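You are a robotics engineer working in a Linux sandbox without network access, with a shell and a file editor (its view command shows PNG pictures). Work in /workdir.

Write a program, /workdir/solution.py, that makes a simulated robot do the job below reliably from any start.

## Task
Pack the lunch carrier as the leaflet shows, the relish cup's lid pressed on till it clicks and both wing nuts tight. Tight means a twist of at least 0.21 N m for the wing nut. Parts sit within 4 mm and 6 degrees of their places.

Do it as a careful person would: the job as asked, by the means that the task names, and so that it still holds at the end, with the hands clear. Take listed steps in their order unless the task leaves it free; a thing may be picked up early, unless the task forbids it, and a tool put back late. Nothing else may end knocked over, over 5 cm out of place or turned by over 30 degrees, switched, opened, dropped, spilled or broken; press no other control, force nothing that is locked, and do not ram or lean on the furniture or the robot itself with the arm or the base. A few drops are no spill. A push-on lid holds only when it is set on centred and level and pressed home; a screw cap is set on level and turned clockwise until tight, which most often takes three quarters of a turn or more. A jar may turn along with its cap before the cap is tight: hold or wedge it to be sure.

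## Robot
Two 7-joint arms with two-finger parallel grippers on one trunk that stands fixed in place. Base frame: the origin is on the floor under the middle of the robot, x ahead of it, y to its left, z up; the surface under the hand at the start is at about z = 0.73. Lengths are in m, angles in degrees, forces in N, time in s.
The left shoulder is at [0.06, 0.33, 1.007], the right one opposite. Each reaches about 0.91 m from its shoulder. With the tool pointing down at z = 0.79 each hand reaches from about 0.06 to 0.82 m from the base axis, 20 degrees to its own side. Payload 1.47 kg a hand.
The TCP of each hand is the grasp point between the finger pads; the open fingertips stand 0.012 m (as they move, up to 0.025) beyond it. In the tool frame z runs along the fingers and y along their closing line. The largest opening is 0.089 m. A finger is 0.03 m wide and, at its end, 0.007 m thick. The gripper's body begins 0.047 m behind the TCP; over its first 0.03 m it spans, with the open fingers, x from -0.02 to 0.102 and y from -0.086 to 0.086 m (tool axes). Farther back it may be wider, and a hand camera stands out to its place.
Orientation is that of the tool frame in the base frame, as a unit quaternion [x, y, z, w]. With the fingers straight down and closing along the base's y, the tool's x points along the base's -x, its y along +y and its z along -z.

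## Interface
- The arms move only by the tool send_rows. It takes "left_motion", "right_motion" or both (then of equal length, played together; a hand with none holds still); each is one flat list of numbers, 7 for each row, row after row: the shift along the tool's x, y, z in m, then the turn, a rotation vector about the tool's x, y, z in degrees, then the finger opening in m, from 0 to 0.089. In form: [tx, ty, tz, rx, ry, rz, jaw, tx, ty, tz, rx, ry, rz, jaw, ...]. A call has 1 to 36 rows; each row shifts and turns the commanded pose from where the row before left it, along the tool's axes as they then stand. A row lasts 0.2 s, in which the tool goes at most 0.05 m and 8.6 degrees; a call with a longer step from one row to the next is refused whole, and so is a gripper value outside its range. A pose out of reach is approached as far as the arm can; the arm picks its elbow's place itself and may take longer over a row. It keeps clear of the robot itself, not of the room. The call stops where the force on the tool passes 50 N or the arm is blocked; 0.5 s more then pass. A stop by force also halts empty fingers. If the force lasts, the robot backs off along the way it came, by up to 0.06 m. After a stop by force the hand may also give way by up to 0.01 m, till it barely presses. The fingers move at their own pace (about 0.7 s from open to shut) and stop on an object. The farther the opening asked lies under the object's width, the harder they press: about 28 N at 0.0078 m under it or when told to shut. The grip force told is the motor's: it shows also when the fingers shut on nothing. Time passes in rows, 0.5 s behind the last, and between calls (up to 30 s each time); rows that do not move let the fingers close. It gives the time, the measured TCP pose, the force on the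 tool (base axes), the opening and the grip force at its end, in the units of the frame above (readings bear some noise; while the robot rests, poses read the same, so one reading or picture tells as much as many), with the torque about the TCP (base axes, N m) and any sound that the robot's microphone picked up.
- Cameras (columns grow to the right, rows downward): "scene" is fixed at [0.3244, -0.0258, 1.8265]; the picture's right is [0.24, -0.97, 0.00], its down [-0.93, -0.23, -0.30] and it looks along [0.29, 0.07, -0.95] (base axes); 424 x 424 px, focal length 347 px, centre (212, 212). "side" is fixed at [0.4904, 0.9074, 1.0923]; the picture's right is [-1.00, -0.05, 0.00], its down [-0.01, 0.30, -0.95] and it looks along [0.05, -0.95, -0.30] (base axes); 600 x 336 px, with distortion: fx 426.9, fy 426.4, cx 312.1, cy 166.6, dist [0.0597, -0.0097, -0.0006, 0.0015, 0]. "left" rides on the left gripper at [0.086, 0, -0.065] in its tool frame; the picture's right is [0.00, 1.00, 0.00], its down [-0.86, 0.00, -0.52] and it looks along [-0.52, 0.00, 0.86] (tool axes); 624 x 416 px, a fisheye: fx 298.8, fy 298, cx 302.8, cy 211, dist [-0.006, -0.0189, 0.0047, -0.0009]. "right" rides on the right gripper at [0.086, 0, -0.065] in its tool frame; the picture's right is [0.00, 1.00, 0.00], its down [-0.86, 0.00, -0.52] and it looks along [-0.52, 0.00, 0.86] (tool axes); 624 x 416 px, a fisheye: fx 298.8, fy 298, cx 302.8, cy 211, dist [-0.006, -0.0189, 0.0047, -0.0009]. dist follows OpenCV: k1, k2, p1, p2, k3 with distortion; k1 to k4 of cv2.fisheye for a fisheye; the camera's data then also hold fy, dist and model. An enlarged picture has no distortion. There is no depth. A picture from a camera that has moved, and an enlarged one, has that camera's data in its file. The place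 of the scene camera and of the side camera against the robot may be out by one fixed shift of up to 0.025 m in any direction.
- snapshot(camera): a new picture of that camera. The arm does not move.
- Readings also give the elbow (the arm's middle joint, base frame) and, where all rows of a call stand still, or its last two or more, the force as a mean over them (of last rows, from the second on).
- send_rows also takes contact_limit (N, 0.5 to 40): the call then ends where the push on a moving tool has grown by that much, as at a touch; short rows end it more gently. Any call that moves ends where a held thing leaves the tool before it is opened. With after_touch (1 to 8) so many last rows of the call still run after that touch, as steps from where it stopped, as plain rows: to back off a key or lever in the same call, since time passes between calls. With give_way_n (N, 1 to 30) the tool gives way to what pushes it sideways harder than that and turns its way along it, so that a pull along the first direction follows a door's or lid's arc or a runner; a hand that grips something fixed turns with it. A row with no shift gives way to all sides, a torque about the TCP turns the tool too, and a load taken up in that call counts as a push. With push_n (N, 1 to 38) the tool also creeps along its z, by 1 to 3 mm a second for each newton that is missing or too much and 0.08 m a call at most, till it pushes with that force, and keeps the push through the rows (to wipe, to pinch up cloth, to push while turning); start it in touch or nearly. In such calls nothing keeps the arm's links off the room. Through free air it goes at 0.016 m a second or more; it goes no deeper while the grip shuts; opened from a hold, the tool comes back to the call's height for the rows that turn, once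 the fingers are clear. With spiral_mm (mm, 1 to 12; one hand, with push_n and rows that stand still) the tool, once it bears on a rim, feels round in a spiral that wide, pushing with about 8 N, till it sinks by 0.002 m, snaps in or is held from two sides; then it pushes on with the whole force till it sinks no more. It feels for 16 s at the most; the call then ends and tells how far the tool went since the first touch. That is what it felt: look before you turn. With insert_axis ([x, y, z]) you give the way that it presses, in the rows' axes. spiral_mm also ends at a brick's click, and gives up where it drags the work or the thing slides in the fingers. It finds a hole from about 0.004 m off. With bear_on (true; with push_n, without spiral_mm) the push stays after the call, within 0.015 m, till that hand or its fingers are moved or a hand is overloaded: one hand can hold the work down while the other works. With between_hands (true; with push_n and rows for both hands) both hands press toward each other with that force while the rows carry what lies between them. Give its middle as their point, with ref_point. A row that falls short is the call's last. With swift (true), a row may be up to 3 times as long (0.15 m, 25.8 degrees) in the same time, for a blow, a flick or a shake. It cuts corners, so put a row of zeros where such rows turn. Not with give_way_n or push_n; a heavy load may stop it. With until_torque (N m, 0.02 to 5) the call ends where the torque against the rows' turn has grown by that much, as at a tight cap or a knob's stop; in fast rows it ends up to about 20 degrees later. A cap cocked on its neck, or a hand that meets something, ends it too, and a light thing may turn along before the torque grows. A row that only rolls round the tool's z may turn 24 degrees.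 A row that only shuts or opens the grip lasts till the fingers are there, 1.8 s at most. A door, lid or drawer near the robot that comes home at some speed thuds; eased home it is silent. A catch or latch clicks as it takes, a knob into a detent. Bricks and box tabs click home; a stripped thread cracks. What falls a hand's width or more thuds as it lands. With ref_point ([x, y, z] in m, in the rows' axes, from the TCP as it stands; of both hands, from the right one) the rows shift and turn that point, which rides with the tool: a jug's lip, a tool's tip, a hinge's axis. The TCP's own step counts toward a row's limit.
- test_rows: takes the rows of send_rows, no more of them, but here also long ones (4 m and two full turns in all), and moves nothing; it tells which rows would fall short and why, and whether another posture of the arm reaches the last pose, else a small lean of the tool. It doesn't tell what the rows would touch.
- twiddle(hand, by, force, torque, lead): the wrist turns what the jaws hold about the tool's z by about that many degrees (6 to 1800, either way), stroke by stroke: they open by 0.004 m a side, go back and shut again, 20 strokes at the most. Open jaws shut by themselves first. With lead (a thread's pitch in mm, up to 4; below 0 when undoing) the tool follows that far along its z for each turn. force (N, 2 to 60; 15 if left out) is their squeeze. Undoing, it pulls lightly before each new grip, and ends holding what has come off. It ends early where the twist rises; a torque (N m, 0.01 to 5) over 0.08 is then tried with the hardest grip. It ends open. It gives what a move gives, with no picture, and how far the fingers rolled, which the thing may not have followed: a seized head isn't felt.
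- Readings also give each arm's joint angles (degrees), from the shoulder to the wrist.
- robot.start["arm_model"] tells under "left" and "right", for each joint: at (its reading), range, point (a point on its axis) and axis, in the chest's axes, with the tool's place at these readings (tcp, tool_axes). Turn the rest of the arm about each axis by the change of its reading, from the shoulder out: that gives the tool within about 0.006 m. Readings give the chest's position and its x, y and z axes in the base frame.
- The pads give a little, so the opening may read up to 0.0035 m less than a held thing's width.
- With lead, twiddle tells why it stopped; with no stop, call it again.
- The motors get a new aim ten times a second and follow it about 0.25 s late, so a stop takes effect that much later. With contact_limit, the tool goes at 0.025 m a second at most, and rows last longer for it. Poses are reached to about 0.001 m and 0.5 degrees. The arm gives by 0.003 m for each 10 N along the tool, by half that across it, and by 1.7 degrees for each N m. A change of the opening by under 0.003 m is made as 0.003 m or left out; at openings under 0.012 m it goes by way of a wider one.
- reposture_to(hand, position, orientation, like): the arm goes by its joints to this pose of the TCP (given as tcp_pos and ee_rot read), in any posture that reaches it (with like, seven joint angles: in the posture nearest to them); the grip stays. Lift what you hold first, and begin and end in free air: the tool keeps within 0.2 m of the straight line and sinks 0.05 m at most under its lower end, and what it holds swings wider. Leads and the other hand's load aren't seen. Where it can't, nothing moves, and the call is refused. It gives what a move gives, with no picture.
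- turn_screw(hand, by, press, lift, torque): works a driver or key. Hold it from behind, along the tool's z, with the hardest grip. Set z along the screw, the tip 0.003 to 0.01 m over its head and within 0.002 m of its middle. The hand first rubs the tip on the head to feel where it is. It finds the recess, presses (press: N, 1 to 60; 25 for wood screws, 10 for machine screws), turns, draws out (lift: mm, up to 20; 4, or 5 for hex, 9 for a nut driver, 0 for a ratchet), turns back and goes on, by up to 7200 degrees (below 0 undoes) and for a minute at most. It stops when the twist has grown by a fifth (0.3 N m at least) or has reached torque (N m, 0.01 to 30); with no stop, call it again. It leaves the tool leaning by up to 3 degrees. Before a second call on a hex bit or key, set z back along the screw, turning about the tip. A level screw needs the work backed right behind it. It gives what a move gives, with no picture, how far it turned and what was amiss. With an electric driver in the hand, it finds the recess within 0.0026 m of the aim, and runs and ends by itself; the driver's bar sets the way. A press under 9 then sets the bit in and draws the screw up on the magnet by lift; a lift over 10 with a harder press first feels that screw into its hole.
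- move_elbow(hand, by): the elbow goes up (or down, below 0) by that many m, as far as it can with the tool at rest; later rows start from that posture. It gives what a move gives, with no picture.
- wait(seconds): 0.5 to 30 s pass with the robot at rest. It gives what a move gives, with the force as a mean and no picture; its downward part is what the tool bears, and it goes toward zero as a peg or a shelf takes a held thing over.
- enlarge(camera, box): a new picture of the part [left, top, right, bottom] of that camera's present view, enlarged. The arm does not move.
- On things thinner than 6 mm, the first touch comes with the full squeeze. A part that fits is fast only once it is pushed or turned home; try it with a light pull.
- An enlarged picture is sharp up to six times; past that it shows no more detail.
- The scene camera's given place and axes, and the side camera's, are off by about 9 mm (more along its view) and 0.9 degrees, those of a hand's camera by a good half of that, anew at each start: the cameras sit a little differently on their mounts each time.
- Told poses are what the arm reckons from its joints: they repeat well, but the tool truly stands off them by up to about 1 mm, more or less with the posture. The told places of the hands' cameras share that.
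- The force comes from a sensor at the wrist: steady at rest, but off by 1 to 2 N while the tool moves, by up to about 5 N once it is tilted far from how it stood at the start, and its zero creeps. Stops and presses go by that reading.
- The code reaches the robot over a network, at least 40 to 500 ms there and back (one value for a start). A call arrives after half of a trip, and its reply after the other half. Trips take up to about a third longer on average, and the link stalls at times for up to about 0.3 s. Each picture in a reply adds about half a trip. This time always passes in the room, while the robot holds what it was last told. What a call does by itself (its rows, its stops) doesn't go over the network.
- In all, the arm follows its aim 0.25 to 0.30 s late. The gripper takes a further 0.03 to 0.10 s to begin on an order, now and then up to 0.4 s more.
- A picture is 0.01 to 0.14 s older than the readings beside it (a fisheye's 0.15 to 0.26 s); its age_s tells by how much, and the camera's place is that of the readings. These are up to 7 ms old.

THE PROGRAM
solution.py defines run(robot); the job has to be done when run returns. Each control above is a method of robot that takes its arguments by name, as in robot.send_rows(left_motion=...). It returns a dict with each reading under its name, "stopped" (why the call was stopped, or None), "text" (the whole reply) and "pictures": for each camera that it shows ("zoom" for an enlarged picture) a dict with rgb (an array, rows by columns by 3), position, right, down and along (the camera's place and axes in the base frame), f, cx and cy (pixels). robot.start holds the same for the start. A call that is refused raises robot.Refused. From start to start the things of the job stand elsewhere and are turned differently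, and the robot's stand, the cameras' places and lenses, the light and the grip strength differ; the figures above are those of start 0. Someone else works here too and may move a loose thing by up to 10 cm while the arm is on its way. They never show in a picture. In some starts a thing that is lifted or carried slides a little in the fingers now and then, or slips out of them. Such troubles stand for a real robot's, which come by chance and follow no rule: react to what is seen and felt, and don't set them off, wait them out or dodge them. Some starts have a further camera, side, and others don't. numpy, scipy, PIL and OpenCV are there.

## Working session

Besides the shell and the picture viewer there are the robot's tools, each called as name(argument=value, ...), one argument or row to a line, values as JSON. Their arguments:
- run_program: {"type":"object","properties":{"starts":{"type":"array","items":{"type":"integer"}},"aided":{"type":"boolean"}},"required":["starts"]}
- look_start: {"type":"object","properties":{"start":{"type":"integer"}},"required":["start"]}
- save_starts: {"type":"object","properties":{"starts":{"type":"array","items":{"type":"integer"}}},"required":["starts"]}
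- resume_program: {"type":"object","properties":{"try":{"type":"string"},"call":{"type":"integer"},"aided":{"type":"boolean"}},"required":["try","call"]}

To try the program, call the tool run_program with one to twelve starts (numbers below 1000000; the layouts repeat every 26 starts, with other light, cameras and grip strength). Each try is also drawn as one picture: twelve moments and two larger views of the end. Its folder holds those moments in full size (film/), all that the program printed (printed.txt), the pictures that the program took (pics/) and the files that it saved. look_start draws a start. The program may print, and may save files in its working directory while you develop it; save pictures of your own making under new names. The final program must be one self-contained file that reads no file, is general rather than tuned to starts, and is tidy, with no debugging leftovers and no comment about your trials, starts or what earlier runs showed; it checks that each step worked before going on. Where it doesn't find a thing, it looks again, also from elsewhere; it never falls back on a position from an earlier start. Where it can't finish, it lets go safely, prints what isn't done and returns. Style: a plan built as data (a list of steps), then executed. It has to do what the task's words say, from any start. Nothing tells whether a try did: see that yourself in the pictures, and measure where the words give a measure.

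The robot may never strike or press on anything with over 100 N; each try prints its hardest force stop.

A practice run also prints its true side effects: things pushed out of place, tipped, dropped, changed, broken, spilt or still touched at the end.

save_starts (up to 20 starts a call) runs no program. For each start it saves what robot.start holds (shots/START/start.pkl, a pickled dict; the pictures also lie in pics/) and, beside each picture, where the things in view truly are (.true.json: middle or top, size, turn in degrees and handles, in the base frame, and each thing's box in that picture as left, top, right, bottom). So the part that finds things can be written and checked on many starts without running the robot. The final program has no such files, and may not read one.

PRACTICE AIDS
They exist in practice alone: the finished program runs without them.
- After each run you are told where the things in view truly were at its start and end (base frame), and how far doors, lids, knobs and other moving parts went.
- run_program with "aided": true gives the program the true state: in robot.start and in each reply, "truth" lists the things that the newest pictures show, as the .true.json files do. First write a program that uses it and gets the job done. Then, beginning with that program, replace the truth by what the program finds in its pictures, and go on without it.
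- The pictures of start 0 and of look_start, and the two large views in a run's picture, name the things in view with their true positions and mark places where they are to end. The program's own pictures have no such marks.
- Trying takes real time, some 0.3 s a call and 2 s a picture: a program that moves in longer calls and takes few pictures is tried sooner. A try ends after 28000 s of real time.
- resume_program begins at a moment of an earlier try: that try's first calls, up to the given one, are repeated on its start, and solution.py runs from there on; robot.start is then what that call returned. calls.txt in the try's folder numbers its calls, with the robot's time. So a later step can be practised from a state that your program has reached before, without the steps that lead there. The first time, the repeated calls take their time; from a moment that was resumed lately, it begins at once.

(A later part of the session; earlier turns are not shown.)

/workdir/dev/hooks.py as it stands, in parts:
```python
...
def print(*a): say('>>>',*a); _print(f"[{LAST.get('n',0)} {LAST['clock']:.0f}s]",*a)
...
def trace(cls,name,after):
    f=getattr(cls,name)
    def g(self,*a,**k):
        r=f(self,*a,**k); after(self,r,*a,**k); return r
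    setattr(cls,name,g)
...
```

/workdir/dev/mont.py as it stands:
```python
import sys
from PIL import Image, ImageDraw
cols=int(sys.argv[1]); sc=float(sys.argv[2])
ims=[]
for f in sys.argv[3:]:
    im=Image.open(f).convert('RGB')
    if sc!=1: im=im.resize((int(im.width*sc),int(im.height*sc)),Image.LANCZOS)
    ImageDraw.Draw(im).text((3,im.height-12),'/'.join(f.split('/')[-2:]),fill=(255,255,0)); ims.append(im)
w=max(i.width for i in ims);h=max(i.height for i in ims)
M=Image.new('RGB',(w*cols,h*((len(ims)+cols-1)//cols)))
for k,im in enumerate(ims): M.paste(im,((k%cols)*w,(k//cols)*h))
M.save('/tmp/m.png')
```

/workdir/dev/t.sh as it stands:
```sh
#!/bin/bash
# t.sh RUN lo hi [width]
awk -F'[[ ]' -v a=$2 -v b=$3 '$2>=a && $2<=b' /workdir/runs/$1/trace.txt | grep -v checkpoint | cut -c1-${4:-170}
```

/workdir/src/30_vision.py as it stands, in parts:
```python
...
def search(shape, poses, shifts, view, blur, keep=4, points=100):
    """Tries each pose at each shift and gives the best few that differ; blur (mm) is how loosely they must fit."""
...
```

```bash
cd /workdir/runs/043_start157; dev=../../dev; $dev/t.sh 043_start157 425 520 150 | grep -v "feel"; ls v07[4-8]*.jpg | tr '\n' ' '; python $dev/mont.py 4 0.75 $(ls v07[4-8]*.jpg | sed -n '3,4p;9,10p;15,16p;21,30p')
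```

```text
[432 822s] survey r (0.62, 0.29) second wing nut:0.78 known 11
[432 822s] == first wing nut right grip [22.7 16.4  9.3] y-37.5 t90.0 at [ 780.  -198.1  746.2] y141.6 t89.4
[437 844s] sight first wing nut [ 778.2 -197.9  744.8] y141.5 t90.0 q0.81
[437 844s] == first wing nut right grip [22.5 16.2  9.3] y-37.5 t90.0 at [ 778.2 -197.9  744.8] y141.5 t90.0
[441 851s] sight first wing nut [ 778.6 -198.3  744.5] y141.2 t89.8 q0.70
[445 860s] closed r [ 772.3 -181.8  766.6] y140.9 t160.3 lag [ 0.1  0.1 -0.3] F [-0.2  0.6  0.8] M [-0.08  0.02 -0.02] jaw 18.7 26.0
[451 871s] hold vs plan [ 1.2 -0.3  0.4  0.7  1.8  0.2] q0.82 jaw 18.7 26.1
[455 880s] put down at [ 505.5 -237.4  745. ] y96.2 t89.8
[455 880s] == first wing nut right grip [ 5.7 17.4 20. ] y-90.0 t90.0 at [ 505.1 -238.4  744.6] y96.6 t89.5
[460 893s] sight first wing nut [ 506.1 -238.8  745.3] y96.6 t90.0 q0.85
[460 893s] == first wing nut right grip [ 5.8 17.7 20. ] y-90.0 t90.0 at [ 506.1 -238.8  745.3] y96.6 t90.0
[464 900s] sight first wing nut [ 505.5 -239.   744.5] y96.4 t90.2 q0.85
[468 908s] closed r [ 525.8 -235.8  763.1] y6.4 t179.4 lag [ 0.4 -0.8 -0.8] F [-0.1  0.6  2.6] M [-0.11 -0.05  0.02] jaw 31.6 25.5
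[472 913s] hold vs plan [ 0.2 -0.2 -0.7 -0.6 -0.4 -1.9] q0.86 jaw 31.6 25.5
[473 917s] SOUND ['heard: thud'] []
[473 917s] stop: stopped in row 10 (right hand): the held thing left the tool; the commanded pose is now the measured one
[473 917s] >>> Could not set the first wing nut on a rod: the right arm was stopped: stopped in row 10 (right hand): the held thing left the tool; the
[473 917s] #### look over the table and find the frame
[482 931s] survey l (0.62, 0.29)  known 9
[488 942s] survey r (0.62, 0.29)  known 9
[498 949s] follow pan lid [571.6 124.9 887.1] y179.9 t0.5 q0.00 frame [571.9 125.5 729.5] y73.4 t0.0
[499 949s] follow handle [573.  125.6 883.8] y73.6 t0.7 q0.76 frame [572.7 124.7 729.5] y73.4 t0.0
[499 949s] #### set the first wing nut on a rod
[506 969s] seek first wing nut z738 q0.80 [ 761.3 -260.1  746.6] y-121.9 t90.2
[511 969s] survey r (0.62, 0.29) second wing nut:0.15 known 10
[511 969s] == first wing nut right grip [-4.2 19.8 20. ] y-90.0 t90.0 at [ 761.3 -260.1  746.6] y-121.9 t90.2
[516 1000s] sight first wing nut [ 760.1 -260.4  744.4] y-122.0 t90.2 q0.82
[516 1000s] == first wing nut right grip [-4.3 20.2 20. ] y-90.0 t90.0 at [ 760.1 -260.4  744.4] y-122.0 t90.2
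[519 1006s] sight first wing nut [ 760.7 -260.5  743.8] y-122.2 t89.8 q0.80
v0743.jpg v0744.jpg v0748.jpg v0749.jpg v0750.jpg v0751.jpg v0752.jpg v0753.jpg v0760.jpg v0761.jpg v0762.jpg v0763.jpg v0764.jpg v0765.jpg v0769.jpg v0770.jpg v0771.jpg v0772.jpg v0773.jpg v0774.jpg v0780.jpg v0781.jpg v0782.jpg v0787.jpg 
```

View /tmp/m.png

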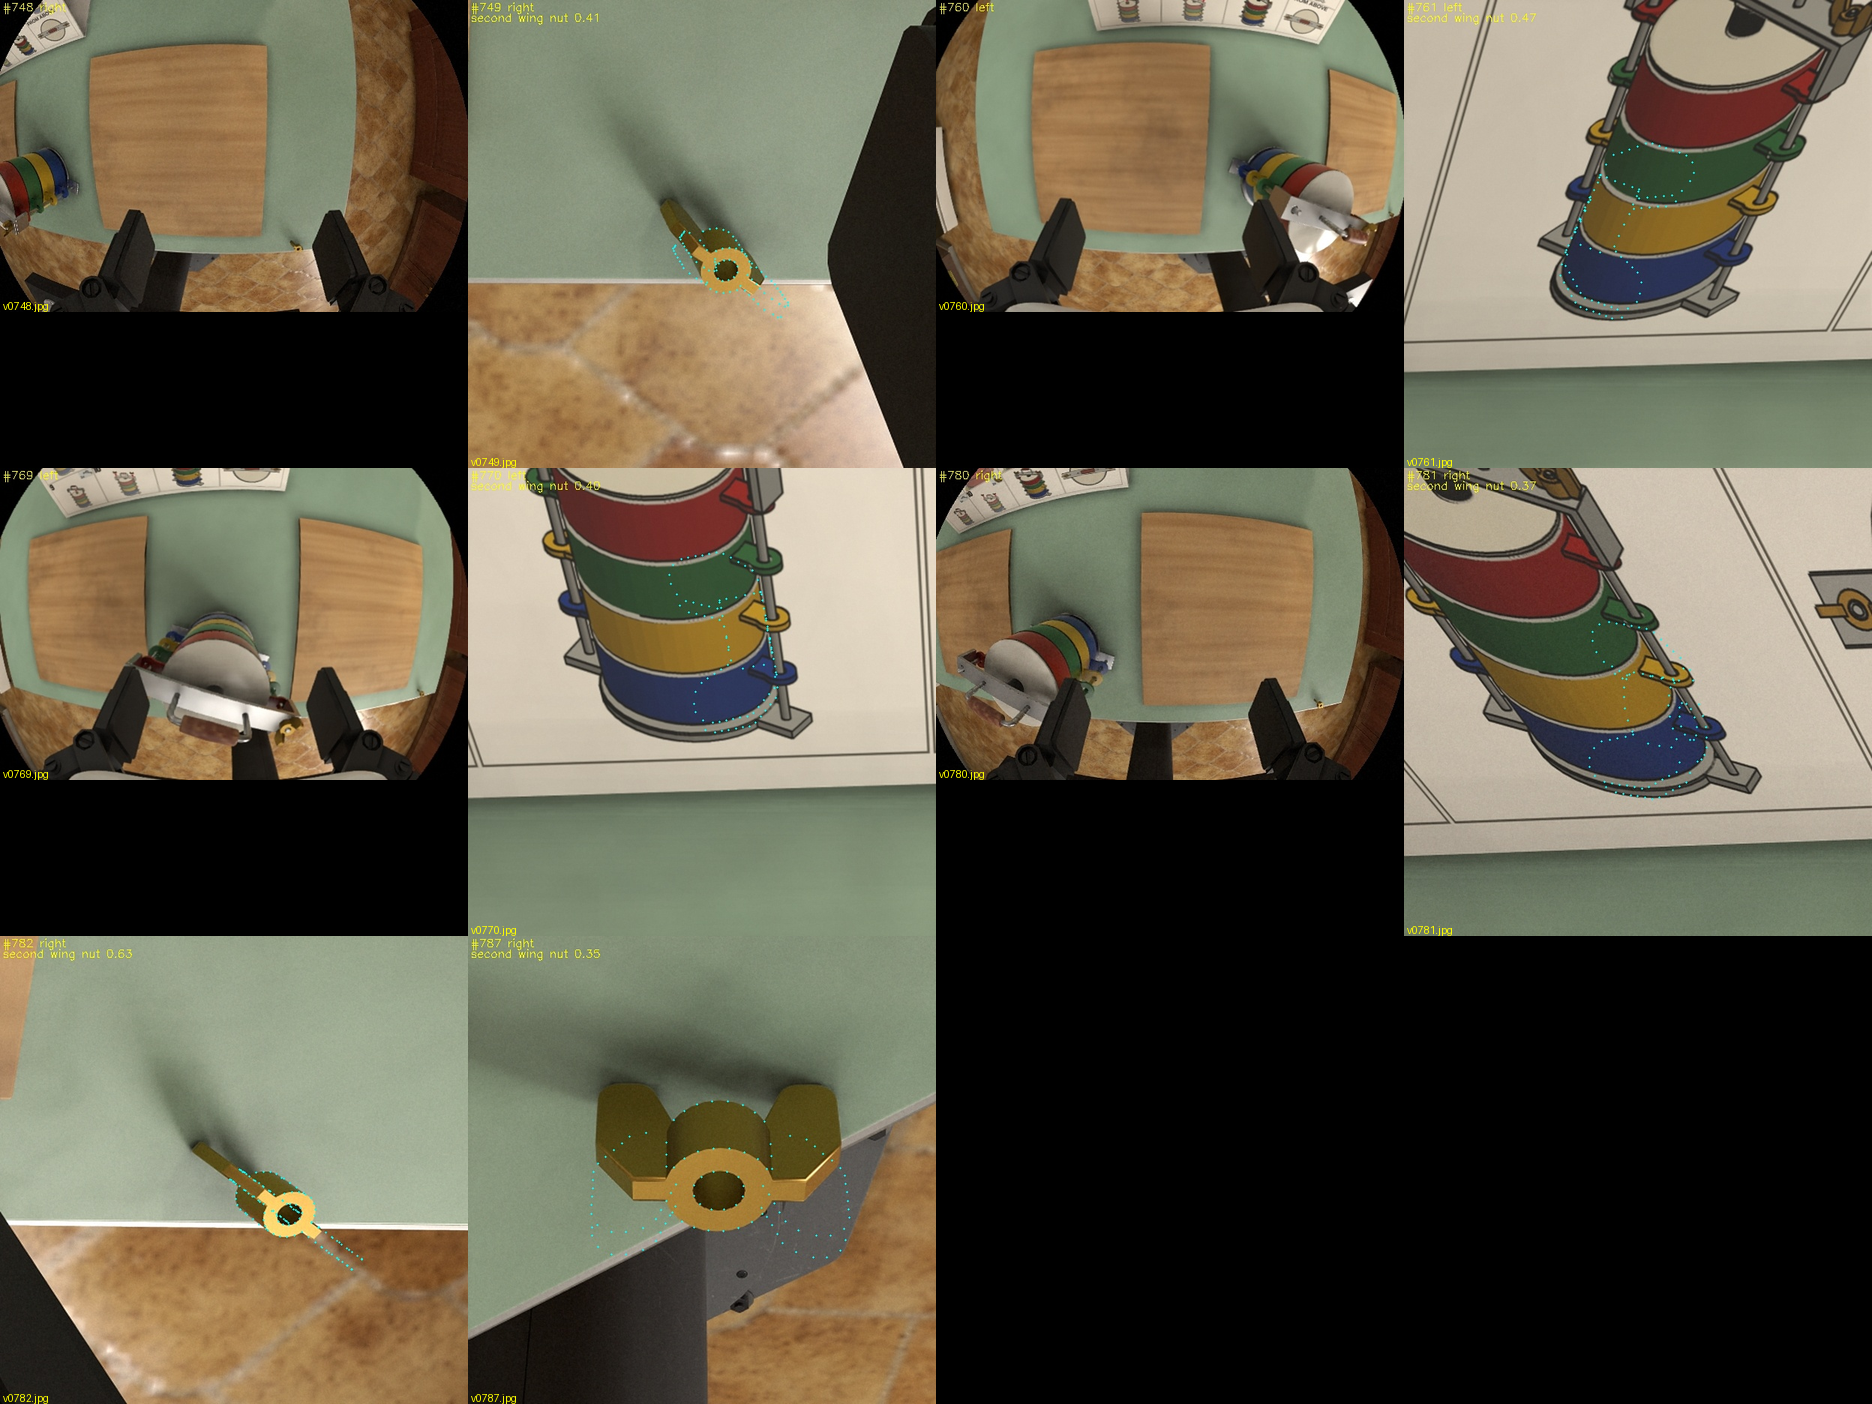

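```bash
cd /workdir; dev/t.sh 043_start167 151 164 170; dev/t.sh 043_start167 211 233 170; dev/t.sh 043_start167 1440 1570 170 | grep -v "feel True\|lined\|rolled 4"; dev/t.sh 043_start167 1440 1528 170 | grep "rolled 4" | awk '{print $(NF-4),$(NF-3)}' | tr '\n' ' '; python - <<'E'
import glob,re,numpy as np
rows=[]
for f in sorted(glob.glob('/workdir/runs/0[34]*/trace.txt')):
    L=[l for l in open(f) if 'checkpoint' not in l]; fz=None
    for i,l in enumerate(L[:-1]):
        m=re.search(r'\] frame \[\s*(\S+)\s+(\S+)\s+(\S+?)\s*\]',l)
        if m: fz=float(m.group(3))
        m=re.search(r'sight (\w+) pan \[\s*(\S+)\s+(\S+)\s+(\S+?)\s*\] y\S+ t(\S+) q',l)
        if m and fz and ('####' in L[i+1] or 'does not sit' in L[i+1]) and 'thread the '+m.group(1) in ''.join([x for x in L[:i] if '####' in x][-1:]):
            rows.append((float(m.group(5)),float(m.group(4))-fz-dict(blue=7,yellow=45,green=83,red=121)[m.group(1)],m.group(1),f.split('/')[-2]))
t=np.array([r[0] for r in rows]); z=np.array([r[1] for r in rows]); print(len(t),np.percentile(t,[50,90,95,98]),np.percentile(z,[2,50,90,98]))
for r in sorted(rows)[-14:]: print('%.1f %.1f %s %s'%r)
E
```

```text
[151 273s] lined [0.1 0.2 0.2] asked [ 0.4  0.4 -0.2]
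[152 277s] feel True load [547.1 -26.4 890.7] y-4.9 t0.3 F [ 0.2  0.  -2.6]
[154 278s] rod [621.2 -32.9 931.6] was [621.2 -32.5 930.9] elev 47 q0.64
[155 284s] feel False load [547.8 -26.3 816.8] y-5.1 t0.3 F [ 0.3  0.2 -1.5]
[159 288s] hold vs plan [-1.2 -1.   0.4 -0.5  3.9 -0.5] q0.77 jaw 5.7 27.4
[164 294s] sight green pan [544.7 -25.7 816. ] y-4.9 t3.6 q0.81
[164 294s] #### thread the red pan on the rods
[164 294s] == red pan right grip [ -0.  -54.   53.1] y-0.0 t180.0 at [558.9 179.3 737. ] y-0.1 t0.4
[211 365s] feel False load [547.6 -25.5 855.1] y-4.7 t0.1 F [ 0.5 -0.1 -1.2]
[214 368s] hold vs plan [-0.4 -0.7  0.9  0.2  1.7  0.3] q0.81 jaw 5.7 26.9
[217 373s] lined [-0.2  0.3  0.4] asked [0. 0. 0.]
[218 375s] feel False load [547.4 -25.7 855.8] y-4.8 t0.2 F [ 0.1  0.  -1.2]
[221 377s] hold vs plan [-1.5 -0.6  1.   0.3  3.6  0.3] q0.80 jaw 5.7 26.5
[224 382s] lined [-0.2  0.5  0. ] asked [0. 0. 0.]
[225 384s] feel False load [548.  -25.6 855. ] y-4.9 t0.2 F [ 0.6 -0.2 -1.1]
[228 387s] hold vs plan [-2.3 -0.5  1.4  0.4  5.1  0.3] q0.80 jaw 5.7 26.7
[233 393s] sight red pan [546.3 -25.9 853.7] y-5.5 t3.3 q0.87
[233 393s] #### set the relish cup in the red pan
[233 393s] == relish cup left grip [-4.8 -4.  34.1] y-140.0 t164.0 at [783.5 235.1 737.2] y-0.0 t0.9
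[1448 2537s] follow pan lid [545.  -23.4 887.5] y-41.5 t1.9 q0.61 frame [550.2 -22.6 730.6] y174.2 t0.0
[1449 2537s] follow handle [545.7 -22.3 885.4] y173.9 t0.0 q0.80 frame [548.  -22.4 730.6] y174.2 t0.0
[1449 2537s] >>> Could not tighten the first wing nut: the first wing nut turns on without getting tight.
[1449 2537s] #### look over the table and find the frame
[1454 2547s] survey l (0.62, 0.29)  known 11
[1461 2558s] survey r (0.62, 0.29)  known 11
[1465 2564s] follow pan lid [547.  -22.9 888.4] y-41.5 t0.0 q0.62 frame [552.2 -22.1 730.6] y174.2 t0.0
[1466 2564s] follow handle [547.4 -21.9 886.5] y173.9 t0.0 q0.82 frame [549.7 -22.  730.6] y174.2 t0.0
[1466 2564s] #### tighten the first wing nut
[1466 2564s] pair right [476.  -14.5 958.5] y-3.4 t180.0 holder [559.9  36.  915.9] y-30.8 t112.0
[1470 2573s] sight first wing nut [474.1 -15.6 922.8] y-2.6 t0.0 q0.80
[1475 2588s] feel False tool [559.8  36.  914.9] y-30.6 t112.0 F [-0.8  1.6 -0.6]
[1480 2594s] bearing l [559.9  36.4 914.4] y-30.8 t111.7 lag [ 1.7  8.9 -3.3] F [-1.7  2.6 13.2] M [-0.34  0.06  0.19] jaw 0.0 22.5
[1481 2594s] sight first wing nut [474.  -15.4 922.7] y-2.5 t0.0 q0.80
[1520 2653s] follow pan lid [546.9 -22.2 888.5] y-41.4 t0.0 q0.64 frame [552.1 -21.4 730.6] y174.3 t0.0
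[1521 2653s] follow handle [548.6 -21.7 885.9] y173.5 t0.0 q0.77 frame [551.  -21.8 730.6] y174.0 t0.0
[1521 2653s] pair left [476.4 -13.7 972.3] y-107.2 t180.0 holder [548.6 -83.2 928.5] y19.0 t112.0
[1528 2673s] >>> Could not tighten the first wing nut: the first wing nut is no longer where it was.
[1528 2673s] #### look over the table and find the frame
[1533 2684s] survey l (0.62, 0.29)  known 11
[1539 2694s] survey r (0.62, 0.29)  known 11
[1543 2700s] follow pan lid [547.2 -22.5 890.8] y-40.4 t0.0 q0.64 frame [552.6 -21.7 730.6] y174.4 t0.0
[1544 2700s] follow pan lid [547.2 -22.4 888.8] y0.0 t1.1 q0.00 frame [552.6 -21.7 730.6] y174.4 t0.0
[1549 2708s] follow pan lid [551.1 -12.6 905.6] y0.0 t5.7 q0.37 frame [556.5 -11.8 730.6] y174.4 t0.0
[1554 2715s] follow pan lid [545.3 -25.5 896.8] y-40.3 t0.0 q0.56 frame [550.7 -24.7 730.6] y174.4 t0.0
[1555 2715s] follow pan lid [547.3 -22.6 890. ] y-0.0 t1.4 q0.00 frame [552.7 -21.9 730.6] y174.4 t0.0
[1560 2723s] follow pan lid [547.4 -21.9 889.3] y-0.0 t0.5 q0.45 frame [552.8 -21.2 730.6] y174.4 t0.0
[1565 2730s] follow pan lid [545.2 -22.4 891.8] y-40.4 t0.0 q0.61 frame [550.6 -21.7 730.6] y174.4 t0.0
[1566 2730s] follow pan lid [546.9 -22.2 888.9] y0.0 t1.3 q0.00 frame [552.3 -21.5 730.6] y174.4 t0.0
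[1567 2730s] >>> Could not look over the table and find the frame: the carrier is nowhere to be seen.
[1567 2730s] #### look over the table and find the frame
-0.01 0.02] 0. ] 0. ] 0. ] -0.09 0.01] -0.03 0.01] -0.06 0.02] -0.04 0.02] -0.09 0.02] -0.08 0.02] -0.08 0.01] -0.07 0.01] -0.04 0.01] -0.07 0.01] -0.07 0.02] -0.08 0.02] 0. 0.01] -0.14 0.01] -0.1 0.01] -0.06 0.01] -0.08 0.02] -0.09 0.01] -0.06 0.01] -0.04 0.01] -0.02 0.01] -0.07 0.01] 248 [0.3   0.6   0.7   1.072] [-2.9    0.     0.8    1.306]
0.7 0.5 green 043_start160
0.7 1.0 blue 038_start154
0.7 1.4 blue 040_start142
0.7 1.4 green 040_start142
0.8 -1.5 yellow 030_start112
0.8 -1.2 yellow 038_start156
0.9 -0.3 blue 043_start163
1.0 -1.9 yellow 043_start161
1.0 1.0 green 037_start123
2.2 0.7 red 043_start153
2.3 0.9 red 030_start110
3.1 0.6 green 030_start110
3.3 1.8 red 043_start167
3.6 2.1 green 043_start167
```

```bash
cd /workdir/runs/043_start167; python ../../dev/mont.py 4 0.75 v0159.jpg v0164.jpg $(ls v015[5-8].jpg 2>/dev/null) $(ls v15[0-6]*.jpg | head -14)
```

```text
(no output)
```

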